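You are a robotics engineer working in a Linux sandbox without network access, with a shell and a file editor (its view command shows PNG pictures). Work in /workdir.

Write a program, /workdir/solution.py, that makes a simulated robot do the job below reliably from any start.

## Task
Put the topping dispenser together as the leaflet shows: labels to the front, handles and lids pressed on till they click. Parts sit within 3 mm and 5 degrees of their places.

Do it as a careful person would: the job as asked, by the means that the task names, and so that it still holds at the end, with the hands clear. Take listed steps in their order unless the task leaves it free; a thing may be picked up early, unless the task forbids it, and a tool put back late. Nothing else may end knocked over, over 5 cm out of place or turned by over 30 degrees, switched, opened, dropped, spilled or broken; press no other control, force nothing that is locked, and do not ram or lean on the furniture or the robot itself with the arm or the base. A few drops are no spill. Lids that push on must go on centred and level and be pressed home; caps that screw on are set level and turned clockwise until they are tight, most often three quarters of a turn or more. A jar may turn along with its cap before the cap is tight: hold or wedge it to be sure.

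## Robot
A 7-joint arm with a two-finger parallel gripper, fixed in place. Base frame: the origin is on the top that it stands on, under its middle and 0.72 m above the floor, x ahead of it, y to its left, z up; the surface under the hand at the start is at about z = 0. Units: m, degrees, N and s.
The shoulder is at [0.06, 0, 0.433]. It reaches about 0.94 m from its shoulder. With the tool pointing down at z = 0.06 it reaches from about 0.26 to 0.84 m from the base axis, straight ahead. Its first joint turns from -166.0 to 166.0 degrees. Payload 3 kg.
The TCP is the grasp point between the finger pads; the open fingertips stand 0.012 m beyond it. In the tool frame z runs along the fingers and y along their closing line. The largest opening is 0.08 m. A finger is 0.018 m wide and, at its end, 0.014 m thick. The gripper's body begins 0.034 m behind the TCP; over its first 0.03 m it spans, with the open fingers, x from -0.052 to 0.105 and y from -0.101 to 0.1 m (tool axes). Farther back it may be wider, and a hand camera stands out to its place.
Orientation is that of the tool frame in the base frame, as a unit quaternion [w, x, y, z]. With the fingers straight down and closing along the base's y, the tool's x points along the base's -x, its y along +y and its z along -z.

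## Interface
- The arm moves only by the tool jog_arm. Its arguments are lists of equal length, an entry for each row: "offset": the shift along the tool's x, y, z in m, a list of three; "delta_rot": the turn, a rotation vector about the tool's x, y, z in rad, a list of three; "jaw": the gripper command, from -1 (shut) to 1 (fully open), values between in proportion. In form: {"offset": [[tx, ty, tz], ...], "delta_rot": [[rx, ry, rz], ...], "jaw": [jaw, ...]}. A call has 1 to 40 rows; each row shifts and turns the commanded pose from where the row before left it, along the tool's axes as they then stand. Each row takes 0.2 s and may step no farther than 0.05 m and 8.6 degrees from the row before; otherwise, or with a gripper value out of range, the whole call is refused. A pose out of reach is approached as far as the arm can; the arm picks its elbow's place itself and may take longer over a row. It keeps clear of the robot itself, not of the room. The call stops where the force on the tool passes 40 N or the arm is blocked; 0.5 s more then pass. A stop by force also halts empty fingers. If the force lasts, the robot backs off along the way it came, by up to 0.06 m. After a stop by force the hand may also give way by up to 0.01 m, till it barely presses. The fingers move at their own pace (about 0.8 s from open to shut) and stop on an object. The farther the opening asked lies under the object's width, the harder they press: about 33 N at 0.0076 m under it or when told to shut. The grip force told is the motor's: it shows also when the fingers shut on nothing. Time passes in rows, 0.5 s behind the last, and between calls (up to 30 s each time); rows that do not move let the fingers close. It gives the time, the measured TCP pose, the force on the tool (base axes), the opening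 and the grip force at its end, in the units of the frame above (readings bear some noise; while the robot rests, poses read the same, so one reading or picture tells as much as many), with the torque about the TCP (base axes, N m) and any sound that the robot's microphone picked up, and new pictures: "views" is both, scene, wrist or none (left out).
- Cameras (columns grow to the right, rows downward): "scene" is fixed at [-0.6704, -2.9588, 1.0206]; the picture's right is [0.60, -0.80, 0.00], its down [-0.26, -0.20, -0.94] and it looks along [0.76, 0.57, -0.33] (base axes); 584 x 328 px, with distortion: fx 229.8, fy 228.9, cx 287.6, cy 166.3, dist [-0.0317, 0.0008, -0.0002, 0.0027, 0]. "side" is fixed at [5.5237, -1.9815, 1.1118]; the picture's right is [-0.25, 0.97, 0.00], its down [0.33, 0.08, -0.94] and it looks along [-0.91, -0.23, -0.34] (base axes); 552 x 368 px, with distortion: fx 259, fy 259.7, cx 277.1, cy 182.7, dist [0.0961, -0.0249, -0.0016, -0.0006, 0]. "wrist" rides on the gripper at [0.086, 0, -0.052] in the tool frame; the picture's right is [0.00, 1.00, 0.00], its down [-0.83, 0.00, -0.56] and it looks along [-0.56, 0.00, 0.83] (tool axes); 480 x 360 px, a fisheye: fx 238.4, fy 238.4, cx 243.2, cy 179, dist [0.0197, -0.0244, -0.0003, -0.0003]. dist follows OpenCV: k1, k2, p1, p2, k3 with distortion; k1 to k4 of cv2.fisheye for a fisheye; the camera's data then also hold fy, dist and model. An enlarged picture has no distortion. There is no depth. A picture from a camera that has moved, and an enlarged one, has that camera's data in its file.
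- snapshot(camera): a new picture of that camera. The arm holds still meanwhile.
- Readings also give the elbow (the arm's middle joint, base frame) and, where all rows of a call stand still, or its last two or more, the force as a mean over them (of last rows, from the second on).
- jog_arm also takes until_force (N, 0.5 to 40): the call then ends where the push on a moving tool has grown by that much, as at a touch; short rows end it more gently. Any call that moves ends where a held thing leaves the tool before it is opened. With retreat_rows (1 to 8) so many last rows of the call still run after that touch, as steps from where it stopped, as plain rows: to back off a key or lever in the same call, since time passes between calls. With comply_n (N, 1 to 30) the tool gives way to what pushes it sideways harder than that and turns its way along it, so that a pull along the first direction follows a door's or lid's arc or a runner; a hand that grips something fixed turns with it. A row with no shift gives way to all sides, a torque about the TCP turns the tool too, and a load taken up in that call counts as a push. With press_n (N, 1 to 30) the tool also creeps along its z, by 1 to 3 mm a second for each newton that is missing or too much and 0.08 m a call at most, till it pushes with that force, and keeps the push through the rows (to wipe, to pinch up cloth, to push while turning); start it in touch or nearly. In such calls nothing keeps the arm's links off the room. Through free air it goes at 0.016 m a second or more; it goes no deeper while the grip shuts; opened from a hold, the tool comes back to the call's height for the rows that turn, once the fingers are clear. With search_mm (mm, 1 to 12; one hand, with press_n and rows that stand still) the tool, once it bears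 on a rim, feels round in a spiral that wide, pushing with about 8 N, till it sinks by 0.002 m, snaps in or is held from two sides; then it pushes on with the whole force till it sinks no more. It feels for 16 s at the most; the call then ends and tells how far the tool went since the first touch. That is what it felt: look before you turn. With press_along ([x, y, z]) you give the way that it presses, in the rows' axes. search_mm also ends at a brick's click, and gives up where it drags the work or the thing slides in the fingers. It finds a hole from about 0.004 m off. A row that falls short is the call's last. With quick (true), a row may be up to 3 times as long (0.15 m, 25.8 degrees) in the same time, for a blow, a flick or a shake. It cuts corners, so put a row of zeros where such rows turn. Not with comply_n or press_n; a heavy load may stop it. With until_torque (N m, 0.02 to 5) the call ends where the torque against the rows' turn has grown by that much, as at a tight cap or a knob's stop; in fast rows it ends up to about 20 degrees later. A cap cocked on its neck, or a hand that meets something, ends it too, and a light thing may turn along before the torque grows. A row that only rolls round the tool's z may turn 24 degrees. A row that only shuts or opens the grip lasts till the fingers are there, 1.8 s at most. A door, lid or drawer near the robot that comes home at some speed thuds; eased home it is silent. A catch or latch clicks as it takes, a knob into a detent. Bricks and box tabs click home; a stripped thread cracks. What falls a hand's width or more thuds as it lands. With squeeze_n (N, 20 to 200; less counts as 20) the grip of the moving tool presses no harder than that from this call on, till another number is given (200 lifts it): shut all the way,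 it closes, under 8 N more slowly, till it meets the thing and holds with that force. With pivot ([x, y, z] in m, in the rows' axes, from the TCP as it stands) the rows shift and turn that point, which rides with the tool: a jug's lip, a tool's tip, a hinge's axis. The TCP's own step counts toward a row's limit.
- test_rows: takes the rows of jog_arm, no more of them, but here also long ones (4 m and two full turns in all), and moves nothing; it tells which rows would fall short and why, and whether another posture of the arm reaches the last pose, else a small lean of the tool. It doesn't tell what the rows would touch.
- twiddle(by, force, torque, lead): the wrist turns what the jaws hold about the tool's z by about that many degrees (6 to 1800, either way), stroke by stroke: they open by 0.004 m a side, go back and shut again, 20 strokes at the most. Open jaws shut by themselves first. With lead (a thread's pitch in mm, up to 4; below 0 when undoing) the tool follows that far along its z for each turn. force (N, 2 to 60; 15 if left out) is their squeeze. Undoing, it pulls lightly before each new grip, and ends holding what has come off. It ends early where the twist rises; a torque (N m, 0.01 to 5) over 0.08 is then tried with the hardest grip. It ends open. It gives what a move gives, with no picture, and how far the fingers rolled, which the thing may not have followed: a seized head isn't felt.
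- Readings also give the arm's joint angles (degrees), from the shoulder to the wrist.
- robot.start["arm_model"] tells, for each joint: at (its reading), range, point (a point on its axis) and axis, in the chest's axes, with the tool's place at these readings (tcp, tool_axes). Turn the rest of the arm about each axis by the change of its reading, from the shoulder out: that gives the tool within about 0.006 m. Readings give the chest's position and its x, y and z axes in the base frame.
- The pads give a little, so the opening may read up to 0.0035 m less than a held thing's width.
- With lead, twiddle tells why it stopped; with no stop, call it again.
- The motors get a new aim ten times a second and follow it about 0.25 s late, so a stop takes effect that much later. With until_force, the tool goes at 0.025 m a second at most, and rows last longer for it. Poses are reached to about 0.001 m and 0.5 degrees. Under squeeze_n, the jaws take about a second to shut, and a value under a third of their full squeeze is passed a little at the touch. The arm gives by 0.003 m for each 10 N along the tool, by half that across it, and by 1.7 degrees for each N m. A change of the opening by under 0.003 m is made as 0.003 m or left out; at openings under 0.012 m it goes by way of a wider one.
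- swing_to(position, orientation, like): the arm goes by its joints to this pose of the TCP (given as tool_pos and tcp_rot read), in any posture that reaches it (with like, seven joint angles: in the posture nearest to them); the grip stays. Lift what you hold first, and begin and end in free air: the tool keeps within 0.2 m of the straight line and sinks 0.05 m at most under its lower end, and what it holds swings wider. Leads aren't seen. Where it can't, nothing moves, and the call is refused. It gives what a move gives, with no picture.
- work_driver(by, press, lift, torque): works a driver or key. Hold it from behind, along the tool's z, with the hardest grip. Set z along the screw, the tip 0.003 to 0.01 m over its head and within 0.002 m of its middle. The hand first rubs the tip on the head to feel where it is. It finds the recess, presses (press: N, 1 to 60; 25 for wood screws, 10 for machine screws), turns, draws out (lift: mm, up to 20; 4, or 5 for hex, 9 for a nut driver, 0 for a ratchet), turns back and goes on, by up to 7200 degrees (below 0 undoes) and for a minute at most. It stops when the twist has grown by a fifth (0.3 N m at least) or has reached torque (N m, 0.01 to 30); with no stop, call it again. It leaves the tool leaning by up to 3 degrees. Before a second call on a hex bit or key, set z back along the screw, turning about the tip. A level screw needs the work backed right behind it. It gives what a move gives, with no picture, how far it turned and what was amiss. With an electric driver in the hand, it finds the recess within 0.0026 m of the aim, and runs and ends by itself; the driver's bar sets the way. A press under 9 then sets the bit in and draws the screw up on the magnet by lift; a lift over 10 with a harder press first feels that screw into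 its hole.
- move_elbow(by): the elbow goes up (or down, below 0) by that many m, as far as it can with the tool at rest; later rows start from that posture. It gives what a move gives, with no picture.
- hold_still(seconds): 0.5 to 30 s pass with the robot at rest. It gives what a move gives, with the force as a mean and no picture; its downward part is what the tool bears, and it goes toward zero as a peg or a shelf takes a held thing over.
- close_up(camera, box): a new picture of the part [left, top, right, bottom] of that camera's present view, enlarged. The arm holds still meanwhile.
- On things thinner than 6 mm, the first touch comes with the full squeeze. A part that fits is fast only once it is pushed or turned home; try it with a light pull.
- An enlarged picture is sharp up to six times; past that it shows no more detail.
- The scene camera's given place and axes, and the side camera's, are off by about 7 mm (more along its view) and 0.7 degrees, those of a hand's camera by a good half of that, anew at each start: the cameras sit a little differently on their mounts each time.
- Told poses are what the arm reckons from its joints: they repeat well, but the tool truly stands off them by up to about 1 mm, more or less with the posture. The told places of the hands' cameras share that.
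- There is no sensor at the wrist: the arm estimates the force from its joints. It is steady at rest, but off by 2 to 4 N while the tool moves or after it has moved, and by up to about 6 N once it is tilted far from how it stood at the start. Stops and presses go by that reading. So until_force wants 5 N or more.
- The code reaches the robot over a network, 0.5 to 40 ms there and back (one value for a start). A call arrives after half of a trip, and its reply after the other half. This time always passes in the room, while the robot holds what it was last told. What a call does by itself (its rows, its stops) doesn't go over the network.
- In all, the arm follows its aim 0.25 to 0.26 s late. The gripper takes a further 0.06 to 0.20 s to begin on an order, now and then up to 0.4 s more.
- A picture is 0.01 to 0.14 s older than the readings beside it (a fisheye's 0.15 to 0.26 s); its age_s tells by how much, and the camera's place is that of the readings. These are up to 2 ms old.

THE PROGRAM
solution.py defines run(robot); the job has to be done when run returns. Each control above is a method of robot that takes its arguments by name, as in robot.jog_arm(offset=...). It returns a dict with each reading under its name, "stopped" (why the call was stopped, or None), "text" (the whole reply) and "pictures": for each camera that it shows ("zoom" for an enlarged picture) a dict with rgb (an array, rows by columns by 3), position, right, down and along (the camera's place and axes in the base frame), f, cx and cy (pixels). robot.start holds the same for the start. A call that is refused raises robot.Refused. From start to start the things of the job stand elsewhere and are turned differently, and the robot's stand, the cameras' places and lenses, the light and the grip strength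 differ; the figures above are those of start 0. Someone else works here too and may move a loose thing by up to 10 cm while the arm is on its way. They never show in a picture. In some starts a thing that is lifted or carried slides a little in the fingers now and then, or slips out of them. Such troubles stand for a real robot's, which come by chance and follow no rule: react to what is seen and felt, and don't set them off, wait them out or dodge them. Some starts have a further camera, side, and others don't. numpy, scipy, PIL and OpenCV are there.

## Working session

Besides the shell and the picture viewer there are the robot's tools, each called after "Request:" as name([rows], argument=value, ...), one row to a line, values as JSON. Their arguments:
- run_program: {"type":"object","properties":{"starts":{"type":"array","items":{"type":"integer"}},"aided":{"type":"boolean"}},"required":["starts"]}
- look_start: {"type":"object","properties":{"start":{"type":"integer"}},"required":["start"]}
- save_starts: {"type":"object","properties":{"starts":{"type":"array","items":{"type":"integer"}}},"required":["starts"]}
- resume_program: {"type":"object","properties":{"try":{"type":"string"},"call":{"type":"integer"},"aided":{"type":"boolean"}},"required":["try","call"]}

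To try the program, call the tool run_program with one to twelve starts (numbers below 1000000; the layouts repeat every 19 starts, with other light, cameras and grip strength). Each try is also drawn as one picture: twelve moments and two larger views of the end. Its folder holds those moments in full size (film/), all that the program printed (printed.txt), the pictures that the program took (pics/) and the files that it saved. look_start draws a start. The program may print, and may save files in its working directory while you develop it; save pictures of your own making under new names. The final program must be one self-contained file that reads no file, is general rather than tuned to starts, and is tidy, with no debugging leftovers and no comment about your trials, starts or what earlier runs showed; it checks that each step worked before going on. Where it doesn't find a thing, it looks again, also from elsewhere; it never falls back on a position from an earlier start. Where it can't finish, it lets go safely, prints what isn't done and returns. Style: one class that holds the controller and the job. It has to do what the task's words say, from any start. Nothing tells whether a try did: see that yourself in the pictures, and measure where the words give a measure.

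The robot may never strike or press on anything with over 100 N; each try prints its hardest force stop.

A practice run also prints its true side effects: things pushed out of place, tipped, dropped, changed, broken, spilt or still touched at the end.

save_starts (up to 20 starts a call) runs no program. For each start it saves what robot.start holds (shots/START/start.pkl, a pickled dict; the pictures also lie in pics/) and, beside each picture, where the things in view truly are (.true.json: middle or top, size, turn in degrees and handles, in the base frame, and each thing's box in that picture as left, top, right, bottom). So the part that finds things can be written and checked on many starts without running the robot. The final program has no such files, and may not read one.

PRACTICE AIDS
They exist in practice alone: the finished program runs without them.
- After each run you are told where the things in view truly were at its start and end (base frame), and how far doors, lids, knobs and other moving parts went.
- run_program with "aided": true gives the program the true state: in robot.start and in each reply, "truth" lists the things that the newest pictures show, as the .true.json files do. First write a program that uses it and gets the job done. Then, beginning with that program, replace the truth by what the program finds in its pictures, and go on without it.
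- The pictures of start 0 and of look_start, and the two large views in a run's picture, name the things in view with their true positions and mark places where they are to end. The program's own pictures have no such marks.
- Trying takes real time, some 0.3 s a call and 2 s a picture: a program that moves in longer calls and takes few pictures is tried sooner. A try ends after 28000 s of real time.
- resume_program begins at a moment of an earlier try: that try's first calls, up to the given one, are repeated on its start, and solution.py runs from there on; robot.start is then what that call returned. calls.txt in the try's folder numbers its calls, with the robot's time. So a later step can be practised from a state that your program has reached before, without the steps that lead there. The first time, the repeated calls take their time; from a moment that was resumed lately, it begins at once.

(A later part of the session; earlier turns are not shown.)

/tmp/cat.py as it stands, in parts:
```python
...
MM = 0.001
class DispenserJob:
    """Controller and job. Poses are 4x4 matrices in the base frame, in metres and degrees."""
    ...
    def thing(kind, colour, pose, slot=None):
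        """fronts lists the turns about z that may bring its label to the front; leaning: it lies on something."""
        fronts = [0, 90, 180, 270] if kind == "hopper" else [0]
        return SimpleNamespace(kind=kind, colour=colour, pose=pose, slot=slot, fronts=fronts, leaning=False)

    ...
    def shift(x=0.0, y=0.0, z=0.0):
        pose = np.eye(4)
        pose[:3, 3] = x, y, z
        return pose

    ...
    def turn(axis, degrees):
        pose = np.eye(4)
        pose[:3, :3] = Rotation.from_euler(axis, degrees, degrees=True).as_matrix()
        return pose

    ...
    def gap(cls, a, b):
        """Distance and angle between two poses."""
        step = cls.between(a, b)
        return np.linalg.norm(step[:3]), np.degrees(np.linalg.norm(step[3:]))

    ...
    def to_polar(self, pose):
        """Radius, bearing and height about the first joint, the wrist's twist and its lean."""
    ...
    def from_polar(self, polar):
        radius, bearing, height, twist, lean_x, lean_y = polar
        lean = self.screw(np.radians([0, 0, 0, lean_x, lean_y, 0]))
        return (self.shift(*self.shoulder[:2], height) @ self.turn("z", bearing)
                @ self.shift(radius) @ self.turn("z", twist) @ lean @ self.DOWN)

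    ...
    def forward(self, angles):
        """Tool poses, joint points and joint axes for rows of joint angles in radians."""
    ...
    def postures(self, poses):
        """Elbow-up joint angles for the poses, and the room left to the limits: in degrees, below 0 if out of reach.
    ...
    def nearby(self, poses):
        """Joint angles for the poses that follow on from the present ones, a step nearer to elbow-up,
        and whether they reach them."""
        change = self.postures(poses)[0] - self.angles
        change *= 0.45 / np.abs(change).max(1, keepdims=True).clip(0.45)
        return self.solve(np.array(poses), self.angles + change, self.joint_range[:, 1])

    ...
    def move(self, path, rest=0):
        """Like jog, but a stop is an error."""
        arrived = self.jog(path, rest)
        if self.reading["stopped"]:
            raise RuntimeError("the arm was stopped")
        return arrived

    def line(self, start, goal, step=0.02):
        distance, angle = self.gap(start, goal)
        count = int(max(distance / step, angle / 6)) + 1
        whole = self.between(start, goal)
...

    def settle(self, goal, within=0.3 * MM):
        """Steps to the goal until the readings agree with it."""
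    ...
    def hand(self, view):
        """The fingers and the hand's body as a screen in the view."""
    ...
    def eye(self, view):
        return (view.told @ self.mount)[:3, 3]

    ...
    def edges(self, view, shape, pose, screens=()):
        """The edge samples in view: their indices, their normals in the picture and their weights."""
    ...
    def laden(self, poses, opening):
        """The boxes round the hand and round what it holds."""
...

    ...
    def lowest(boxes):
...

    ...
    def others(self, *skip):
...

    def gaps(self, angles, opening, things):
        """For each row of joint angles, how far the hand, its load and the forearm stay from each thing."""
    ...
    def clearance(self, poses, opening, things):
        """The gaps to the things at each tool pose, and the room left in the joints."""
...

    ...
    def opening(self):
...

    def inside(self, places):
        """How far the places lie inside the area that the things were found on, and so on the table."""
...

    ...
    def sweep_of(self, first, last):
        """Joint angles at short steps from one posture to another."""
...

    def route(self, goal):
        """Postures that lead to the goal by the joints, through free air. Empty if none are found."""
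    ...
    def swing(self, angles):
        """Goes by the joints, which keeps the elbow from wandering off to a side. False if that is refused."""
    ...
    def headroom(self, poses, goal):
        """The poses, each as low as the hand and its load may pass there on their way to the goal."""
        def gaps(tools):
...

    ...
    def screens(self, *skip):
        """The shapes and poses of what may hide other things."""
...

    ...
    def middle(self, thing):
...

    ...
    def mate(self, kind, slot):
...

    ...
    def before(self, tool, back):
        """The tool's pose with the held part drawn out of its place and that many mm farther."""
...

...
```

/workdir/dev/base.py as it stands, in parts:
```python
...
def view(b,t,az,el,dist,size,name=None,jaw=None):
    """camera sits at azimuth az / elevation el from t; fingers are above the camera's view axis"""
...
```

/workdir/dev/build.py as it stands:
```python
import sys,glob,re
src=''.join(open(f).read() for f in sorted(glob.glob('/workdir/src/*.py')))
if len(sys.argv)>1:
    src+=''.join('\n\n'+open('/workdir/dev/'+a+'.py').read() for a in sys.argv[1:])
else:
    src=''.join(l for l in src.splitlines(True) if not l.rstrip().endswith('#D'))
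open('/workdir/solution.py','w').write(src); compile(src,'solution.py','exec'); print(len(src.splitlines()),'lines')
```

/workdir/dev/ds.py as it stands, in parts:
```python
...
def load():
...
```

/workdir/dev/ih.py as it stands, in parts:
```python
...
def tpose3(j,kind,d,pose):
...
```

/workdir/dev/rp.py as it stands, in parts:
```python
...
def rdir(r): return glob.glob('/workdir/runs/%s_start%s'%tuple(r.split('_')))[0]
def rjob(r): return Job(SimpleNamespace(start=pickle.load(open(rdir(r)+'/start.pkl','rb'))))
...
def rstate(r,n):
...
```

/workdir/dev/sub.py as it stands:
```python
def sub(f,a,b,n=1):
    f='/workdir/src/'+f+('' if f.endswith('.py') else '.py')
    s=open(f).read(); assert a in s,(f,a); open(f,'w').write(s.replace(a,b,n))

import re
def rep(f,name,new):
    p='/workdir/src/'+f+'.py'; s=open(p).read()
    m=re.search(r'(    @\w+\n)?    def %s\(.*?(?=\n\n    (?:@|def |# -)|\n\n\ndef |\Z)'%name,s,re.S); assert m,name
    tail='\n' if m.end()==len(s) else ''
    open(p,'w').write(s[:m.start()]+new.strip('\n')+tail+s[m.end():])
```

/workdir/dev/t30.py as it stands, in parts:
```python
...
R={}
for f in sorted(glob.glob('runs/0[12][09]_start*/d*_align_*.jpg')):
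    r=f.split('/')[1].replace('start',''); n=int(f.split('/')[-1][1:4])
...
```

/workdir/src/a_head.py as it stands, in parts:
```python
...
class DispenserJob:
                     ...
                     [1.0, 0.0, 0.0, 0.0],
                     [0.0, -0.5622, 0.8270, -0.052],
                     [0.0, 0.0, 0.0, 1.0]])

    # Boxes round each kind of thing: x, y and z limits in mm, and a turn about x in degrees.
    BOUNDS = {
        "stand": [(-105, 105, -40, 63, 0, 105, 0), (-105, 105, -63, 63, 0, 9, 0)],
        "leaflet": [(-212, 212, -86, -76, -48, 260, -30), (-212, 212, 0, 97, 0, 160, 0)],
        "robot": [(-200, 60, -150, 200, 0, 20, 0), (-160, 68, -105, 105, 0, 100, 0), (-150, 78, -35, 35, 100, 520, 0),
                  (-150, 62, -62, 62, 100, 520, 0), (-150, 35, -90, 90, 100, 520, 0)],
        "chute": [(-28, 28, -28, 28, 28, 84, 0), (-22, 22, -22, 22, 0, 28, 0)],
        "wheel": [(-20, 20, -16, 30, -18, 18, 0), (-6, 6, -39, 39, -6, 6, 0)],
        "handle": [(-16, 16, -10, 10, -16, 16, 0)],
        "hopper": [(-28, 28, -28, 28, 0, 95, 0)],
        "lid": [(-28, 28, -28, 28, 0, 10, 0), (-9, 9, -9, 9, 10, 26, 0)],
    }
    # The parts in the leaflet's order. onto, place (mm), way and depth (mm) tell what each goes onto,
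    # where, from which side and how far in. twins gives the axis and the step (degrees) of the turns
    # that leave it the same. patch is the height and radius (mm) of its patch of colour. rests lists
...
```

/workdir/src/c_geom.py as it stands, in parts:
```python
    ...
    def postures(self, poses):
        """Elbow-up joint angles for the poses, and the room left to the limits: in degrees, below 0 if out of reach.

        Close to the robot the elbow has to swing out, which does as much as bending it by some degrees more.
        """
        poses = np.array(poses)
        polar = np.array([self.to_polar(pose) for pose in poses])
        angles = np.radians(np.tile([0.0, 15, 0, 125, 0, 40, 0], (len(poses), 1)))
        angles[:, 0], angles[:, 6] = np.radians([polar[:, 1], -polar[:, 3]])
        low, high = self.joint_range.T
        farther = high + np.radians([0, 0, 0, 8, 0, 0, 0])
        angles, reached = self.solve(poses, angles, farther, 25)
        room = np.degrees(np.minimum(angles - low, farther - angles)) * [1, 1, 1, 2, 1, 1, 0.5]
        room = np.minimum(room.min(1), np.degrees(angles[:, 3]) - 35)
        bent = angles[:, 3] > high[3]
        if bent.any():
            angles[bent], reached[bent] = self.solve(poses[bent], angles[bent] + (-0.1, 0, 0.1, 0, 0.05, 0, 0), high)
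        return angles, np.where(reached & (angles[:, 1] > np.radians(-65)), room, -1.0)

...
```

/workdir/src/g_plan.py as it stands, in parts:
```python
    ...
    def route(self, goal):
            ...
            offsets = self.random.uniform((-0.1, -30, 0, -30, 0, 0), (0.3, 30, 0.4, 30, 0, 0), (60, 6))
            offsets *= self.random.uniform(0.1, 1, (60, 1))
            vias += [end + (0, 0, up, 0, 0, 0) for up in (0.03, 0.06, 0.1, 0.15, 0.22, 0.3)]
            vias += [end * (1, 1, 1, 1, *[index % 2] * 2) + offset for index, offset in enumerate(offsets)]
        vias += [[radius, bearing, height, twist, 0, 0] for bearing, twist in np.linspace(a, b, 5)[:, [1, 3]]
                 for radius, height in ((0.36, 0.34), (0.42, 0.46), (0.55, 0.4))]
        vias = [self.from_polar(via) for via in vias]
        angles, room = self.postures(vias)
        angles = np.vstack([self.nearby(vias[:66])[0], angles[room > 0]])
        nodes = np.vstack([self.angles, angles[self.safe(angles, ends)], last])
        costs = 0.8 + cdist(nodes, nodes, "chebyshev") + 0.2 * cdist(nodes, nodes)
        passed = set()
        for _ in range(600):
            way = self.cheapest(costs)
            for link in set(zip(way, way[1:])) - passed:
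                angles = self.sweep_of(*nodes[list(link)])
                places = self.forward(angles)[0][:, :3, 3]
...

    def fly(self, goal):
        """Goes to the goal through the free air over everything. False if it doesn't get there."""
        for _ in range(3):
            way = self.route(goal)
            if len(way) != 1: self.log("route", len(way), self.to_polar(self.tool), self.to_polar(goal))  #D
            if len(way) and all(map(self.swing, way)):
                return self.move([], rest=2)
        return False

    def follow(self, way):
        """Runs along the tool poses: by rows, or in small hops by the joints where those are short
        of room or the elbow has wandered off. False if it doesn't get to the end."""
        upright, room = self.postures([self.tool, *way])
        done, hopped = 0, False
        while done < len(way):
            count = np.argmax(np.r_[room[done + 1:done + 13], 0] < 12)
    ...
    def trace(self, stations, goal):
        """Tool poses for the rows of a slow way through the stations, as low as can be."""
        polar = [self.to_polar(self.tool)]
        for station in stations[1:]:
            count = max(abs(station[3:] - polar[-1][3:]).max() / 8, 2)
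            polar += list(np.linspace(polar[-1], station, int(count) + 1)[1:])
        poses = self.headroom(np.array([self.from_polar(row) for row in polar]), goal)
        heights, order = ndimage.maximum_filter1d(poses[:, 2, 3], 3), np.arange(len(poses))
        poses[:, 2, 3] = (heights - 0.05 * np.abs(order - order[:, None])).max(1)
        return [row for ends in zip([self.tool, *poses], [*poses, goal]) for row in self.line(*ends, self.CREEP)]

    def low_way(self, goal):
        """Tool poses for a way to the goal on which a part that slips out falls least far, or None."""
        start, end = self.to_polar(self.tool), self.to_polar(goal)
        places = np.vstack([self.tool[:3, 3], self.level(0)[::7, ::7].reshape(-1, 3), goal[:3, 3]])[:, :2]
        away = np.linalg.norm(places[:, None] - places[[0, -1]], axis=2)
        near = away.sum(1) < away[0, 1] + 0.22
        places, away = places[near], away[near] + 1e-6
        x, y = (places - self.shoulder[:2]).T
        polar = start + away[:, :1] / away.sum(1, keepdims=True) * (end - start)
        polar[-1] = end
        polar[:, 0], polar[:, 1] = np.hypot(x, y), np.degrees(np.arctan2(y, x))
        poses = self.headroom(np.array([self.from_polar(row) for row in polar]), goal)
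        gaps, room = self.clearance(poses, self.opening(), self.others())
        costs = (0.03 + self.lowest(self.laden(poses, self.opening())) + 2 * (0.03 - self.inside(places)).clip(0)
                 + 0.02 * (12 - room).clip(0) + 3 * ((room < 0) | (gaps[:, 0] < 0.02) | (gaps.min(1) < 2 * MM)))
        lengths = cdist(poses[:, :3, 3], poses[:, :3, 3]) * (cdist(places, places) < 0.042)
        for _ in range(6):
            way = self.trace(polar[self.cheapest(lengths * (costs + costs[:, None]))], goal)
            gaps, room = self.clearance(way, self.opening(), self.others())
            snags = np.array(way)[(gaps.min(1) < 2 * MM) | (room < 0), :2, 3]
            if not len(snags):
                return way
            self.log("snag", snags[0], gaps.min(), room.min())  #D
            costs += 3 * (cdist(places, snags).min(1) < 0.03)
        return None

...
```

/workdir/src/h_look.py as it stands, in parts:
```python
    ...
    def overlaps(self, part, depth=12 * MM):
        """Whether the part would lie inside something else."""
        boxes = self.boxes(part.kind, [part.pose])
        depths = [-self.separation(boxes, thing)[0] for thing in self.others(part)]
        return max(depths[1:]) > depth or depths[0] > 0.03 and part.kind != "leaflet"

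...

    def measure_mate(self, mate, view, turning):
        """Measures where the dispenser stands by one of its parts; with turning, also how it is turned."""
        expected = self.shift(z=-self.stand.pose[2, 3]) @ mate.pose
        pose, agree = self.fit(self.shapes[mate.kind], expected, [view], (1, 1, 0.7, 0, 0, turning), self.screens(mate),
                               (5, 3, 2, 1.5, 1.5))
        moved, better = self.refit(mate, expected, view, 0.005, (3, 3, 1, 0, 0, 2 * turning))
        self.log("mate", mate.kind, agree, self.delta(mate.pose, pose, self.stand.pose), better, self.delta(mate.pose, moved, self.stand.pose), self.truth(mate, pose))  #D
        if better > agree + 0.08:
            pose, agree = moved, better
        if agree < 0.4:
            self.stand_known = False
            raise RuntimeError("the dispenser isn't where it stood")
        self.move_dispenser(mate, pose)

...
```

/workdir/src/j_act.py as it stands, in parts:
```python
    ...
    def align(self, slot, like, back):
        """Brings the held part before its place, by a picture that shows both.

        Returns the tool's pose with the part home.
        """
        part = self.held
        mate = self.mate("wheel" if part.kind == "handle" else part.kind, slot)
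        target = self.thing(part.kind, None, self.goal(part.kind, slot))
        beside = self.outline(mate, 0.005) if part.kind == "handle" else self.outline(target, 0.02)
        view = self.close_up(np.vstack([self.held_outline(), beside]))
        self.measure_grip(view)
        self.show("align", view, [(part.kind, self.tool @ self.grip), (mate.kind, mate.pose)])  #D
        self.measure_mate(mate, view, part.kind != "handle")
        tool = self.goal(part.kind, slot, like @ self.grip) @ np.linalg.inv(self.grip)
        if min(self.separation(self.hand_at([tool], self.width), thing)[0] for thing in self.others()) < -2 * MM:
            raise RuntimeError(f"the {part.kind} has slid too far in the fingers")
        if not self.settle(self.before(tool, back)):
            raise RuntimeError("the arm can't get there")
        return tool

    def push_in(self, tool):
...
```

```bash
cd /workdir; cat > dev/x_reach2.py <<'E'
def run(robot):
    import pickle
    j=DispenserJob(robot); j.log=lambda *a:None; j.things=j.things[:1]
    out=[]; B=-65
    for z,tw,lr,lt in itertools.product((0.04,0.08,0.135,0.17,0.21,0.28),(0,170),(-12,0,10,25,40),(0,20)):
        if lt and tw: continue
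        rs=np.arange(0.37,0.10,-0.01)
        poses=[j.from_polar([r,B,z,0,lt,lr])@j.turn('z',-tw) for r in rs]
        a,room=j.postures(poses); g=j.gaps(a,0.08,j.things[:1])[:,0]
        last=np.argmax(np.r_[(room<0)|(g<0.002),True]); first=max(0,last-7); k=first
        try:
            if not j.swing(j.postures([j.from_polar([0.36,B,0.25,tw/2,0,0])])[0][0]): print('home refused')
            while k<last and j.swing(a[k]): k+=1
        except RuntimeError as e: print(z,tw,lr,lt,e); continue
        out.append((z,tw,lr,lt,k,last,first,poses))
        if k<last: print(z,tw,lr,lt,'refused r=%.2f'%rs[k],'left',last-k,'room %.1f'%room[k],'gap %.3f'%g[k],np.degrees(a[k]).round())
    pickle.dump(out,open('reach.pkl','wb')); print(len(out))
E
python3 dev/build.py dbg x_reach2
```

```text
1876 lines
```

Request:
run_program(starts=[17], aided=true)

```text
start 17: the program ran to its end; ended at 926 s after 697 calls; force stops 0; side effects: none; picture: runs/028_start17/film.png
truly, at the start (base frame, m): dispenser stand middle [0.312, 0.263, 0.053], turned 83.0 degrees; chute middle [0.35, 0.079, 0.042], turned 120.0 degrees; paddle wheel middle [0.452, 0.05, 0.018], turned 167.0 degrees; green hopper middle [0.373, 0.462, 0.048], turned -159.0 degrees; chute middle [0.486, 0.665, 0.042], turned -109.0 degrees; paddle wheel middle [0.448, 0.442, 0.018], turned -176.0 degrees; orange hopper middle [0.301, -0.024, 0.048], turned 88.0 degrees; dispenser handle middle [0.457, 0.189, 0.01], turned 83.0 degrees; hopper lid middle [0.529, -0.05, 0.013], turned -141.0 degrees; dispenser handle middle [0.509, 0.382, 0.01], turned 133.0 degrees; hopper lid middle [0.456, 0.564, 0.013], turned 102.0 degrees
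truly, at the end (base frame, m): dispenser stand middle [0.312, 0.263, 0.053], turned 83.0 degrees; chute middle [0.35, 0.079, 0.042], turned 120.0 degrees; paddle wheel middle [0.452, 0.05, 0.018], turned 167.0 degrees; green hopper middle [0.373, 0.462, 0.048], turned -159.0 degrees; chute middle [0.486, 0.665, 0.042], turned -109.0 degrees; paddle wheel middle [0.448, 0.442, 0.018], turned -176.0 degrees; orange hopper middle [0.301, -0.024, 0.048], turned 88.0 degrees; dispenser handle middle [0.457, 0.189, 0.01], turned 83.0 degrees; hopper lid middle [0.529, -0.05, 0.013], turned -141.0 degrees; dispenser handle middle [0.509, 0.382, 0.01], turned 133.0 degrees; hopper lid middle [0.456, 0.564, 0.013], turned 102.0 degrees
0.04 0 0 0 refused r=0.25 left 2 room 5.0 gap 0.021 [-65.  39.   0. 168.  -0. -27.  -0.]
0.04 0 0 20 refused r=0.24 left 2 room 13.0 gap 0.014 [-112.   43.   21.  168.   -8.  -19.  -22.]
0.04 0 10 20 refused r=0.22 left 1 room 26.0 gap 0.004 [-109.   39.   21.  167.   -5.   -6.  -20.]
0.04 170 10 0 refused r=0.19 left 3 room 12.3 gap 0.022 [ -65.   37.    0.  172.   -0.  -20. -170.]
0.04 170 25 0 refused r=0.17 left 2 room 19.1 gap 0.015 [ -65.   33.    0.  168.   -0.    3. -170.]
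0.04 170 40 0 refused r=0.15 left 2 room 19.1 gap 0.009 [ -65.   34.    0.  162.    0.   23. -170.]
0.08 170 25 0 refused r=0.14 left 1 room 8.0 gap 0.012 [ -42.   24.   -4.  173.   53.   12. -206.]
0.08 170 40 0 refused r=0.14 left 2 room 19.1 gap 0.020 [ -65.   24.    0.  168.    0.   28. -170.]
0.135 0 25 0 refused r=0.19 left 2 room 13.4 gap 0.013 [-137.   12.   60.  173.  -30.   30.   20.]
0.135 170 25 0 refused r=0.19 left 3 room 13.4 gap 0.054 [-137.   12.   60.  173.  -30.   30. -150.]
0.135 170 40 0 refused r=0.13 left 2 room 14.0 gap 0.018 [-130.   15.   53.  173.  -26.   42. -152.]
0.17 0 -12 20 refused r=0.22 left 1 room 6.1 gap 0.005 [  11.  -22.  -81.  173.  112.   -1. -117.]
90
```

```bash
cd /workdir; cp runs/027_start17/start.pkl runs/028_start17/; cat > dev/t44.py <<'E'
from rp import *
j=rjob('028_17'); R=pickle.load(open(rdir('028_17')+'/reach.pkl','rb'))
def feat(a):
    P,pts,ax=j.forward(a); w=pts[:,5]; f=pts[:,6]
    rr=lambda p:np.linalg.norm(p[:,:2]-j.shoulder[:2],axis=1)
    return np.c_[rr(w),w[:,2],rr((P@j.shift(z=-0.09))[:,:3,3]),np.linalg.norm(w-j.shoulder,axis=1)]
acc=[]
for z,tw,lr,lt,k,last,first,poses in R:
    a,room=j.postures(poses); F=feat(a)
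    if k<last: print('REF',z,tw,lr,lt,F[k].round(3),room[k].round(1))
    if k>first: acc.append([z,tw,lr,lt,*F[k-1],room[k-1],*np.degrees(a[k-1,[1,2,4]])])
acc=np.array(acc); np.set_printoptions(precision=3)
print(acc[np.argsort(acc[:,4])][:12]); print(acc[np.argsort(acc[:,9])][:6])
for q in ([-11,-50,92,173,76,56,-47],[-24,-24,100,173,67,30,-44],[-7,-44,79,173,64,53,-39],[-6,-29,74,173,53,39,-30],[-50.7,22.6,2.8,164,63.7,35.8,-8.4]):
    j2=rjob('026_18'); a=np.radians([q]); P=j2.forward(a)[0]; print(feat(a),j2.to_polar(P[0]),j2.postures(P)[1],np.degrees(j2.postures(P)[0]).round(),j2.gaps(a,0.08,j2.things[:1]))
E
python3 dev/t44.py
```

```text
REF 0.04 0 0 0 [0.16 0.25 0.25 0.25] 5.0
REF 0.04 0 0 20 [0.16 0.25 0.24 0.25] 13.0
REF 0.04 0 10 20 [0.18 0.26 0.24 0.25] 26.0
REF 0.04 170 10 0 [0.14 0.26 0.21 0.22] 12.3
REF 0.04 170 25 0 [0.18 0.27 0.21 0.24] 19.1
REF 0.04 170 40 0 [0.22 0.26 0.21 0.28] 19.1
REF 0.08 170 25 0 [0.17 0.3  0.18 0.22] 8.0
REF 0.08 170 40 0 [0.21 0.29 0.2  0.25] 19.1
REF 0.135 0 25 0 [0.2  0.36 0.23 0.22] 13.4
REF 0.135 170 25 0 [0.2  0.36 0.23 0.22] 13.4
REF 0.135 170 40 0 [0.2  0.35 0.19 0.22] 14.0
REF 0.17 0 -12 20 [0.21 0.4  0.2  0.22] 6.1
[[  0.04  170.      0.      0.      0.142   0.247   0.23    0.234   1.089  40.662  -0.007   0.006]
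 [  0.04  170.     10.      0.      0.149   0.259   0.216   0.229  14.336  36.567   0.008  -0.004]
 [  0.08    0.      0.      0.      0.162   0.287   0.22    0.218   5.97   37.332  37.11   43.652]
 [  0.08  170.      0.      0.      0.162   0.287   0.23    0.218   7.936  33.208  30.34   37.01 ]
 [  0.04    0.    -12.     20.      0.162   0.227   0.264   0.262   0.     50.412  23.396 -10.328]
 [  0.08    0.     10.     20.      0.164   0.289   0.217   0.218  13.665  29.566  22.056 -28.012]
 [  0.08    0.     10.      0.      0.172   0.297   0.216   0.219   9.787  26.237  21.392  45.329]
 [  0.08  170.     10.      0.      0.172   0.297   0.216   0.219   9.747  26.251  21.506  45.517]
 [  0.04    0.      0.      0.      0.172   0.247   0.26    0.253   6.832  38.325   0.004  -0.002]
 [  0.04    0.      0.     20.      0.173   0.245   0.252   0.255  14.401  43.067  22.086  -8.345]
 [  0.08  170.     25.      0.      0.173   0.3     0.188   0.218  10.725  22.916  -3.707  43.088]
 [  0.04    0.     10.      0.      0.179   0.259   0.246   0.25   19.871  34.658  -0.011   0.005]]
[[  0.28    0.      0.      0.      0.211   0.487   0.27    0.218   6.068 -60.201  63.6    60.305]
 [  0.21    0.     25.      0.      0.218   0.425   0.218   0.218   5.328 -59.535  83.806  60.383]
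 [  0.28  170.     25.      0.      0.208   0.498   0.218   0.218   9.966 -59.024  58.872  39.883]
 [  0.28    0.     25.      0.      0.208   0.498   0.218   0.218   9.991 -58.929  58.839  39.815]
 [  0.28    0.     10.     20.      0.206   0.504   0.237   0.218   6.489 -57.238  55.261  56.152]
 [  0.21    0.     10.     20.      0.218   0.435   0.237   0.218   3.994 -54.058  78.459  73.961]]
[[0.214 0.392 0.243 0.218]] [ 0.228 50.761  0.179  0.557 -0.68   9.989] [2.614] [[-11. -50.  92. 173.  76.  56. -47.]] [[0.038]]
[[0.208 0.368 0.242 0.218]] [ 0.227 52.091  0.153  0.65   0.085  9.909] [4.573] [[-52.  24.  80. 173. -67.  30.  43.]] [[0.036]]
[[0.218 0.421 0.255 0.218]] [ 0.241 49.99   0.206 -2.956  0.193  9.548] [5.463] [[ -7. -44.  79. 173.  64.  53. -39.]] [[0.053]]
[[0.217 0.413 0.264 0.218]] [ 0.249 49.866  0.197 -4.819 -0.554  9.311] [8.436] [[ -6. -29.  74. 173.  53.  39. -30.]] [[0.062]]
[[0.236 0.302 0.22  0.269]] [  0.195 -32.971   0.088 -72.074   0.041  40.013] [26.648] [[-95.  29.  36. 168.  34.  21.  11.]] [[0.008]]
```

```bash
cd /workdir; awk '$2>=205 && $2<=250' runs/026_start0/log.txt | grep -v " pic " | cut -c6-190 | tail -12; echo; awk '$2>=545 && $2<=735' runs/026_start1/log.txt | grep -v " pic \|None stopped" | cut -c6-170 | grep -v "hop \|side\|creep\|route" | head -48
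```

```text
 221 look wheel 0.648 [0.4 0.2 0.2 0 0 -0.1] T[1.00 1.40 -0.1] y0.1 t90
 224 width 0.0065 [1.31 -0.7 1.27]
 225 creep (34 [5.00 8.00 13.00 13.00 14.00 19.00 20.00 20.00 20.00])
 231 hop True True [-68.00 -2.00 30.00 165.00 32.00 21.00 53.00] [-42.00 -6.00 4.00 167.00 28.00 22.00 56.00]
 234 hop True True [-34.00 -11.00 9.00 173.00 32.00 22.00 53.00] [-82.00 -30.00 69.00 173.00 68.00 42.00 30.00]
 236 hop True True [-80.00 -28.00 67.00 173.00 66.00 39.00 32.00] [-82.00 -30.00 69.00 173.00 68.00 41.00 30.00]
 238 grip wheel 0.653 [-2.30 -0.1 0.9 0.3 -1.00 0] 0.642 [-2.90 0.3 0.7 -1.10 -1.80 -0.3] T[-0.6 -0.7 -1.00] y0.4 t90
 238 mate chute 0.914 [-0.3 0.4 0.2 0 0 0.1] 0.914 [-0.3 0.4 0.1 0 0 0.1] T[0.1 0.1 -0.8] y-0.4 t0
 245 ERROR wheel 1 the arm can't get there
 247 hop True True [-84.00 -20.00 71.00 172.00 68.00 32.00 30.00] [-81.00 -32.00 68.00 173.00 68.00 43.00 31.00]
 248 hop True True [-78.00 -29.00 65.00 173.00 66.00 41.00 32.00] [-81.00 -43.00 68.00 173.00 69.00 55.00 31.00]
 249 hop True True [-80.00 -42.00 66.00 173.00 68.00 53.00 32.00] [-79.00 -49.00 64.00 173.00 66.00 61.00 33.00]

 549 seated handle 0.728 [-0.1 1.00 3.30 0.8 -0 -0.6] T[-1.20 -1.60 -0.2] y-0.0 t90 rel[-50.30 -41.30 130.00] -180
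 549 label (0) T[0.1 -0.1 -0.4] y-0.1 t0
 549 PLAN hopper 1 hopper fit 40 46.62 [0.235 -42.47 0.231 90.47 0 40.00]
 556 look hopper 0.916 [0.9 -0 0.3 0 0 -0] T[1.00 -0.1 -0.1] y-0.1 t0
 561 look hopper 0.912 [0.5 -0.2 0.4 0 0 -0] T[1.50 -0.3 -0.1] y-0.1 t0
 563 width 0.0559 [0.77 1.01 1.60]
 580 grip hopper 0.91 [0.6 -0.7 0.2 -0 0.1 -0.1] 0.91 [0.6 -0.7 0.1 -0 0.1 -0.1] T[0.8 -0.6 0.4] y-0.1 t0
 580 mate chute 0.589 [-0 -0.7 0.2 0 0 0.6] 0.713 [5.90 -0.9 0.2 0 0 2.10] T[1.00 -0.4 -0.1] y0.6 t0
 584 ERROR hopper 1 the arm can't get there
 608 grip hopper 0.661 [-0.9 0.4 1.10 0.1 -0.1 0.2] 0.786 [-3.00 -1.30 3.50 0.4 -0 0.5] T[0.8 0.6 -1.00] y-0.1 t1
 612 put hopper [-0.2 -0.2 -0.9 -0.1 0.1 -0.3] [2.37 1.39 1.18]
 619 label (0) T[-0.7 3.20 -0.5] y-2.5 t0
 619 PLAN hopper 1 hopper fit 40 103.68 [0.229 -42.25 0.231 92.30 -0 40.00]
 623 look hopper 0.894 [1.70 -4.00 0.4 0 -0 2.90] T[1.00 -0.8 -0.1] y0.3 t0
 629 look hopper 0.311 [4.20 -7.70 0.3 0 -0 2.40] T[5.20 52.50 -0.2] y-0.2 t0
 629 ERROR hopper 1 it isn't where it lay
 646 still lid 3 0.931
 656 study hopper 0.861 1.00
 656 found hopper orange 0.741 [0.086 -0.327 0.048] T[0.5 -0.5 -0.5] y-0.1 t0
 656 label (0) T[0.5 -0.5 -0.5] y-0.1 t0
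 656 PLAN hopper 1 hopper fit 40 46.53 [0.229 -42.25 0.231 -87.70 -0 40.00]
 664 look hopper 0.945 [-0.3 -0.2 0.4 0 0 -0.1] T[0.2 -0.7 -0.1] y-0.1 t0
 668 look hopper 0.872 [-0.2 -0.1 0.3 0 0 0] T[-0 -0.8 -0.2] y-0.1 t0
 670 width 0.0559 [0.86 0.59 0.82]
 687 grip hopper 0.921 [-0 0.1 -0.2 0.1 -0.1 -0.1] 0.921 [-0 0.1 -0.2 0.1 -0.1 -0.1] T[0.3 0.7 -0] y0.4 t0
 687 mate chute 0.742 [-0.1 0.3 0 0 0 -0.7] 0.997 [-4.60 2.60 0 0 0 0.2] T[-3.40 3.40 -0.1] y1.3 t0
 694 grip hopper 0.908 [0.1 0.3 -0.2 0 -0 -0.1] 0.908 [0.1 0.3 -0.2 0 -0 -0.1] T[1.10 0.5 0.2] y0.4 t0
 694 mate chute 0.998 [0 1.70 0 0 0 0.1] 0.997 [-4.00 1.70 0 0 0 0.1] T[-2.50 -2.50 -0.1] y2.4 t0
 701 push 10.97 [-0.3 0.9 11.00 -0.1 -0.1 0] [2.30 0.7 0.6] T[1.20 -0.2 0.5] y0.4 t0 rel[51.40 8.60 209.00] 2
 703 grip hopper 0.906 [-0.2 0.1 0.3 0 0 0] 0.906 [-0.2 0.1 0.3 0 0 0] T[0.5 -0.2 -0] y0.4 t0
 703 mate chute 0.997 [0 1.00 -0 0 0 0.1] 0.997 [-3.90 1.00 -0 0 0 0.1] T[-3.10 -3.20 -0.1] y2.5 t0
 710 push 10.25 [0.2 -0.5 10.30 0.1 0.1 -0.1] [1.40 1.50 0.5] T[1.10 0.2 -0.2] y0.4 t0 rel[51.40 8.60 209.00] 2
 712 grip hopper 0.91 [0 -0.2 -0.3 0 0 -0] 0.91 [0 -0.3 -0.3 0.1 0 0] T[0.5 -0.4 0.4] y-0.2 t0
 712 mate chute 0.998 [-0 1.70 0 0 0 0.4] 0.998 [-3.90 1.70 -0 0 0 0.4] T[-4.20 -4.60 -0.1] y2.8 t0
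 720 push 10.48 [-1.10 0.3 10.50 0.2 -0 0] [1.60 1.80 0.3] T[0.4 0.4 -0] y-0.1 t0 rel[49.40 10.90 209.00] 3
 721 grip hopper 0.92 [0.1 0.1 0.3 -0.1 -0 0] 0.92 [0.1 0.2 0.3 -0.1 -0 -0] T[1.30 0 0.2] y-0.2 t0
 721 mate chute 0.998 [0 1.60 0 0 0 -0.1] 0.998 [1.50 1.70 -0 0 0 -0.1] T[-5.20 -5.80 -0.1] y2.8 t0
 729 push 10.31 [-0.7 1.00 10.30 -0.2 -0 -0] [0.8 0.9 0.4] T[0.7 0 -0.2] y-0.3 t0 rel[50.20 12.90 209.00] 3
 730 ERROR hopper 1 the hopper doesn't go in
```

```bash
cd /workdir; awk '$2>=575 && $2<=800' runs/026_start1/log.txt | grep " pic \|mate" | cut -c6-110 | head -40 | tr '\n' ';' | cut -c1-1500; cat dev/sh.py | head -20
```

```text
 580    pic 52; 580 mate chute 0.589 [-0 -0.7 0.2 0 0 0.6] 0.713 [5.90 -0.9 0.2 0 0 2.10] T[1.00 -0.4 -0.1] y0.6 t0; 608    pic 53; 623    pic 54; 629    pic 55; 656    pic 56; 664    pic 57; 668    pic 58; 687    pic 59; 687 mate chute 0.742 [-0.1 0.3 0 0 0 -0.7] 0.997 [-4.60 2.60 0 0 0 0.2] T[-3.40 3.40 -0.1] y1.3 t0; 694    pic 60; 694 mate chute 0.998 [0 1.70 0 0 0 0.1] 0.997 [-4.00 1.70 0 0 0 0.1] T[-2.50 -2.50 -0.1] y2.4 t0; 703    pic 61; 703 mate chute 0.997 [0 1.00 -0 0 0 0.1] 0.997 [-3.90 1.00 -0 0 0 0.1] T[-3.10 -3.20 -0.1] y2.5 t0; 712    pic 62; 712 mate chute 0.998 [-0 1.70 0 0 0 0.4] 0.998 [-3.90 1.70 -0 0 0 0.4] T[-4.20 -4.60 -0.1] y2.8 t0; 721    pic 63; 721 mate chute 0.998 [0 1.60 0 0 0 -0.1] 0.998 [1.50 1.70 -0 0 0 -0.1] T[-5.20 -5.80 -0.1] y2.8 t0; 748    pic 64; 767    pic 65; 779    pic 66; 800    pic 67; 800 mate chute 0.516 [-0.2 0 0 0 0 -1.90] 0.859 [-0.7 -8.20 -0.3 0 0 -2.50] T[-5.10 -6.00 -0] y0.8 t0;
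import sys,glob,cv2
sys.path.insert(0,'/workdir/dev')
from ds import sheet
# usage: sh.py size cols run:n,n,n ...
size,cols=int(sys.argv[1]),int(sys.argv[2]); ims=[];lab=[]
for a in sys.argv[3:]:
    run,ns=a.split(':')
    d=glob.glob('/workdir/runs/%s_start%s'%tuple(run.split('_')))[0]
    for n in ns.split(','):
        for f in sorted(glob.glob(d+('/d%03d_*.jpg'%int(n) if n.isdigit() else '/d*_%s*.jpg'%n))):
            ims.append(cv2.imread(f)[:,:,::-1]); lab.append(run+' '+f.split('/')[-1][:-4])
sheet(ims,'/tmp/a.png',cols,size,lab)
```

```bash
cd /workdir; python3 dev/sh.py 420 3 026_1:52,59,67
```

```text
(no output)
```

View /tmp/a.png

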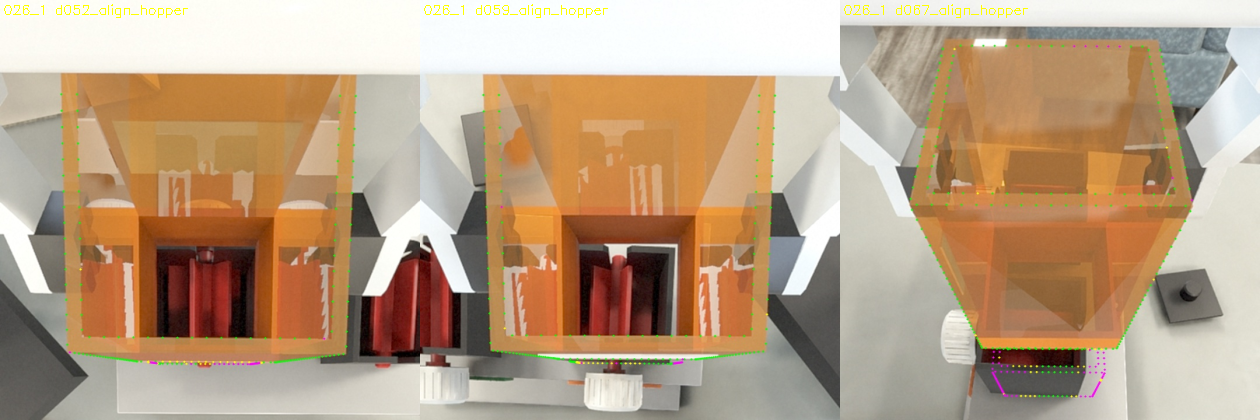

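```bash
cd /workdir; cat > dev/t45.py <<'E'
from ih import *
out=[]
for dd in sorted(glob.glob('/workdir/runs/02[46]_start*')):
    r=dd.split('/')[-1].replace('start','')
    for f in sorted(glob.glob(dd+'/d*_align_*.jpg')):
        n=int(f.split('/')[-1][1:4]); j,v,d=rstate(r,n)
        if j.held is None: continue
        mk,mp=d['items'][1]; mate=min((u for u in j.things if u.kind==mk),key=lambda u:np.abs(u.pose-mp).sum())
        idx,nr,w=j.edges(v,j.shapes[mk],mate.pose,[*j.screens(mate),*j.hand(v)])
        px=np.linalg.norm(j.middle(mate)-j.eye(v))/v.f*1000
        ev=np.linalg.eigvalsh(nr.T*w@nr)*px if len(idx) else np.zeros(2)
        out.append((j.held.kind,r,n,*ev))
for k in Job.PARTS:
    a=sorted([o for o in out if o[0]==k],key=lambda o:o[3]); print(k,len(a),np.percentile([o[3] for o in a],[10,25,50]).round(1),[(o[1],o[2],round(float(o[3]),1)) for o in a[:9]])
E
python3 dev/t45.py
```

```text
chute 54 [ 69.9 102.5 127.6] [('024_6', 18, 63.6), ('026_6', 18, 63.6), ('024_6', 19, 64.6), ('026_6', 19, 64.8), ('024_8', 21, 68.9), ('026_1', 13, 69.2), ('026_1', 14, 71.6), ('024_16', 19, 80.6), ('024_8', 20, 82.4)]
wheel 57 [54.2 76.7 97.7] [('024_16', 28, 29.2), ('026_0', 30, 37.1), ('026_18', 24, 44.3), ('026_1', 23, 47.1), ('026_0', 31, 47.8), ('024_16', 39, 53.9), ('024_16', 40, 54.4), ('024_4', 31, 56.1), ('024_4', 23, 56.5)]
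handle 53 [  2.4 106.8 148.9] [('024_8', 42, 1.2), ('024_8', 49, 1.2), ('024_8', 41, 1.3), ('024_8', 50, 1.4), ('024_17', 47, 2.3), ('024_17', 39, 2.3), ('024_17', 40, 2.5), ('024_18', 47, 5.2), ('024_17', 48, 6.0)]
hopper 43 [ 0.3 19.6 67.6] [('026_1', 62, 0.2), ('026_1', 61, 0.2), ('026_1', 52, 0.2), ('024_0', 53, 0.3), ('026_0', 59, 0.3), ('026_1', 63, 0.3), ('026_1', 60, 0.4), ('024_0', 52, 0.4), ('026_0', 60, 0.9)]
lid 37 [ 65.7  75.7 108. ] [('024_8', 70, 12.2), ('026_1', 85, 43.3), ('026_0', 72, 63.3), ('024_0', 65, 64.9), ('024_16', 85, 66.2), ('026_1', 84, 72.8), ('024_8', 71, 74.6), ('024_7', 64, 74.8), ('024_8', 66, 75.0)]
```

```bash
cd /workdir; python3 - <<'E'
import sys; sys.path.insert(0,'dev')
from sub import *
sub('h_look','''    def measure_mate(self, mate, view, turning):
        """Measures where the dispenser stands by one of its parts; with turning, also how it is turned."""
''','''    def telling(self, thing, view):
        """Whether the view shows enough of the thing's edges, running both ways, to tell where it is."""
        _, normals, weights = self.edges(view, self.shapes[thing.kind], thing.pose, [*self.screens(thing), *self.hand(view)])
        pixel = np.linalg.norm(self.middle(thing) - self.eye(view)) / view.f
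        return np.linalg.eigvalsh(normals.T * weights @ normals)[0] * pixel > 0.02

    def measure_mate(self, mate, view, turning):
        """Measures where the dispenser stands by one of its parts, or by the stand if that is hidden;
        with turning, also how it is turned."""
        mate = next((thing for thing in (mate, self.stand) if self.telling(thing, view)), None)
        if mate is None:
            self.log("mate hidden")  #D
            return
''')
sub('a_head','''        "robot": [(-200, 60, -150, 200, 0, 20, 0), (-160, 68, -105, 105, 0, 100, 0), (-150, 78, -35, 35, 100, 520, 0),
                  (-150, 62, -62, 62, 100, 520, 0), (-150, 35, -90, 90, 100, 520, 0)],
''','''        "robot": [(-200, 60, -150, 200, 0, 20, 0), (-180, 86, -123, 123, 0, 100, 0), (-170, 98, -45, 45, 100, 520, 0),
                  (-170, 78, -78, 78, 100, 520, 0), (-170, 45, -108, 108, 100, 520, 0)],
''')
sub('h_look','depths[0] > 0.03 and','depths[0] > 0.045 and')
sub('c_geom','np.radians([0, 0, 0, 8, 0, 0, 0])','np.radians([0, 0, 0, 6.5, 0, 0, 0])')
sub('g_plan','''        poses = self.headroom(np.array([self.from_polar(row) for row in polar]), goal)
        gaps, room = self.clearance(poses, self.opening(), self.others())
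        costs = (0.03 + self.lowest(self.laden(poses, self.opening())) + 2 * (0.03 - self.inside(places)).clip(0)
                 + 0.02 * (12 - room).clip(0) + 3 * ((room < 0) | (gaps[:, 0] < 0.02) | (gaps.min(1) < 2 * MM)))
''','''        outward = np.c_[np.sin(np.radians(polar[:, 3])), np.cos(np.radians(polar[:, 3]))]
        lacking = ((0.32 - polar[:, 0]) / 0.004).clip(None, 25) - (polar[:, 4:] * outward).sum(1)
        polar[:, 4:] += outward * np.minimum(lacking.clip(0), away.min(1) / 0.004)[:, None]
        poses = self.headroom(np.array([self.from_polar(row) for row in polar]), goal)
        gaps, room = self.clearance(poses, self.opening(), self.others())
        costs = (0.03 + self.lowest(self.laden(poses, self.opening())) + 2 * (0.03 - self.inside(places)).clip(0)
                 + 0.02 * (12 - room).clip(0) + 3 * ((room < 2) | (gaps.min(1) < 4 * MM)))
''')
sub('g_plan','''        """Tool poses for a way to the goal on which a part that slips out falls least far, or None."""''',
'''        """Tool poses for a way to the goal on which a part that slips out falls least far, or None.

        Close to the robot the hand leans outward, which leaves the joints more room.
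        """''')
sub('g_plan','angles = np.vstack([self.nearby(vias[:66])[0], angles[room > 0]])','angles = np.vstack([self.nearby(vias[:66])[0][room[:66] > 2], angles[room > 4]])')
rep('g_plan','fly','''
    def fly(self, goal):
        """Goes to the goal through the free air over everything. False if it doesn't get there."""
        for _ in range(4):
            way = self.route(goal)
            if len(way) not in (1, 2): self.log("route", len(way), self.to_polar(self.tool), self.to_polar(goal))  #D
            for angles in way:
                if not self.swing(angles):
                    poses = self.forward(self.sweep_of(self.angles, angles))[0][1:]
                    self.move([row for ends in zip([self.tool, *poses], poses) for row in self.line(*ends)])
                    break
            if np.less(self.gap(self.tool, goal), (5 * MM, 2)).all():
                return self.move([], rest=2)
        return False
''')
sub('j_act','''        if not self.settle(self.before(tool, back)):
''','''        self.settle(self.before(tool, back))
        if self.gap(self.tool, self.before(tool, back))[0] > MM: self.log("unsettled", self.delta(self.before(tool, back), self.tool), np.degrees(self.angles))  #D
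        if self.gap(self.tool, self.before(tool, back))[0] > 4 * MM:
''')
E
cat > dev/t46.py <<'E'
from ih import *
for r,ns in (('026_1',(52,59)),('024_0',(52,53)),('026_0',(59,60)),('024_8',(41,42,49,70)),('024_17',(39,47)),('024_18',(47,))):
    for n in ns:
        j,v,d=rstate(r,n); mk,mp=d['items'][1]; mate=min((u for u in j.things if u.kind==mk),key=lambda u:np.abs(u.pose-mp).sum())
        t=tpose3(j,mk,d,mate.pose); e0=(j.middle(mate)-t['centre'])*1000
        tl=(j.telling(mate,v),j.telling(j.stand,v)); j.measure_mate(mate,v,j.held.kind!='handle')
        print(r,n,j.held.kind,np.array(tl),e0.round(1),((j.middle(mate)-t['centre'])*1000).round(1))
E
python3 dev/t46.py; export OMP_NUM_THREADS=1; (python3 dev/t41.py 0 1 2 3 4 5 6 7 8 > /tmp/a.txt 2>&1 &  python3 dev/t41.py 9 10 11 12 13 14 15 16 17 18 > /tmp/b.txt 2>&1; wait); cat /tmp/a.txt /tmp/b.txt | sed 's/ f[12]//g; s/ h[12]\b//g'
```

```text
026_1 52 hopper [False  True] [ 0.5 -0.9 -0.3] [ 0.5  0.2 -0.1]
026_1 59 hopper [False  True] [-3.3  3.7 -0.1] [ 0.6  0.5 -0.8]
024_0 52 hopper [False  True] [-0.5  0.8 -0.3] [0.  0.5 0.1]
024_0 53 hopper [False  True] [-0.5  0.8 -0.1] [-0.3  0.7  0.2]
026_0 59 hopper [False  True] [ 0.4  0.2 -0.2] [-0.1 -0.   0. ]
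026_0 60 hopper [False  True] [ 0.3 -0.1 -0.1] [-0.1 -0.2  0. ]
024_8 41 handle [False  True] [ 0.4  1.4 -2.1] [ 0.3  1.7 -1. ]
024_8 42 handle [False  True] [ 0.2  1.8 -0.1] [ 0.1  1.4 -1. ]
024_8 49 handle [False  True] [-0.   2.5 -0.1] [ 0.2  2.5 -0.9]
024_8 70 lid [False  True] [-0.1  0.3 -1.2] [ 0.9 -0.6 -0. ]
024_17 39 handle [False False] [ 0.3  0.2 -0.3] [ 0.3  0.2 -0.3]
024_17 47 handle [False False] [-0.5 -1.1 -0.1] [-0.5 -1.1 -0.1]
024_18 47 handle [False  True] [ 0.4 -0.7 -0.1] [ 1.1  0.1 -0.4]
0 CH|CH|mv-wh c103|WH|mv-wh c87|WH|mv-ha c126|HA|mv-ha c119|HA|HO c65|HO|LI|LI 28s 0.4
1 CH|CH|WH c66|mv-ho|WH|mv-ha c126|HA|mv-ha c108|HA|HO|HO|LI|LI 23s 0.2
2 CH|CH|WH|mv-wh c75|WH|mv-ha c126|HA|mv-ha c129|HA|HO|HO|LI|LI 23s 0.3
3 CH|CH|WH|mv-ho|WH|mv-ha c104|HA|mv-ha c109|HA|HO|HO|LI|LI FLOWN 25s 0.7
4 CH|CH|WH|mv-wh c108|WH|mv-ha c131|HA|mv-ho|mv-ha c106|HA|HO|HO|LI|LI 27s 0.6
5 CH|CH|WH c65|mv-wh f3 c130|WH c60|mv-ha c116|HA|mv-ha c111|HA|HO|HO|LI|LI 27s 2.3
6 CH|CH|WH c76|mv-wh c106|WH c66|mv-ha h3 c133|HA|mv-ha c100|HA|FAIL hopper|FAIL hopper|LI f3|LI 22s 1.2
7 CH|CH|WH c63|mv-wh c126|WH|mv-ha c127|HA|mv-ha c110|HA|HO|HO|LI|LI 25s 0.9
8 CH|CH|WH c86|mv-wh c116|WH c67|mv-ha c102|HA|mv-ha c98|HA|HO|HO|LI|LI 22s 0.8
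9 CH|CH|WH|WH|mv-ha c107|HA|mv-ha c119|HA|HO h3|HO|LI|LI 22s 0.6
10 CH|CH|WH|WH|mv-ha c111|HA|mv-ha c135|HA|HO|HO|LI|LI 22s 0.2
11 CH|CH|WH|mv-ho|WH|mv-ha c102|HA|mv-ha c112|HA|HO|HO|LI|LI 25s 0.6
12 CH|CH|WH|WH|mv-ha c120|HA f3|mv-ha c120|HA|HO|HO h3|LI|LI 24s 2.0
13 CH|CH|WH|WH|mv-ha c117|HA|mv-ha c129|HA|HO|HO|LI|LI 22s 0.3
14 CH|CH|mv-wh c106|WH|mv-wh c129|WH|mv-ha c116|HA|mv-ho|mv-ha c104|HA|HO|HO|LI|LI 29s 0.3
15 CH|CH h3|mv-wh c75|WH|mv-wh c78|WH|mv-ha c111|HA|mv-ha c115|HA|HO|HO|LI|LI 25s 0.2
16 CH|CH h5|WH|WH|mv-ha c121|HA|mv-ha c122|HA|HO|HO|LI|LI 21s 0.4
17 CH|CH|WH|mv-ho|WH|mv-ha c108|HA|mv-ha c120|HA|HO|HO|LI|LI 23s 0.3
18 CH|CH h3|WH FLOWN c94|WH h4 c156|mv-ha c131|HA STUCK IN! r42|mv-ha f3 c142|HA c62|HO|HO|LI|LI 41s 1.1
```

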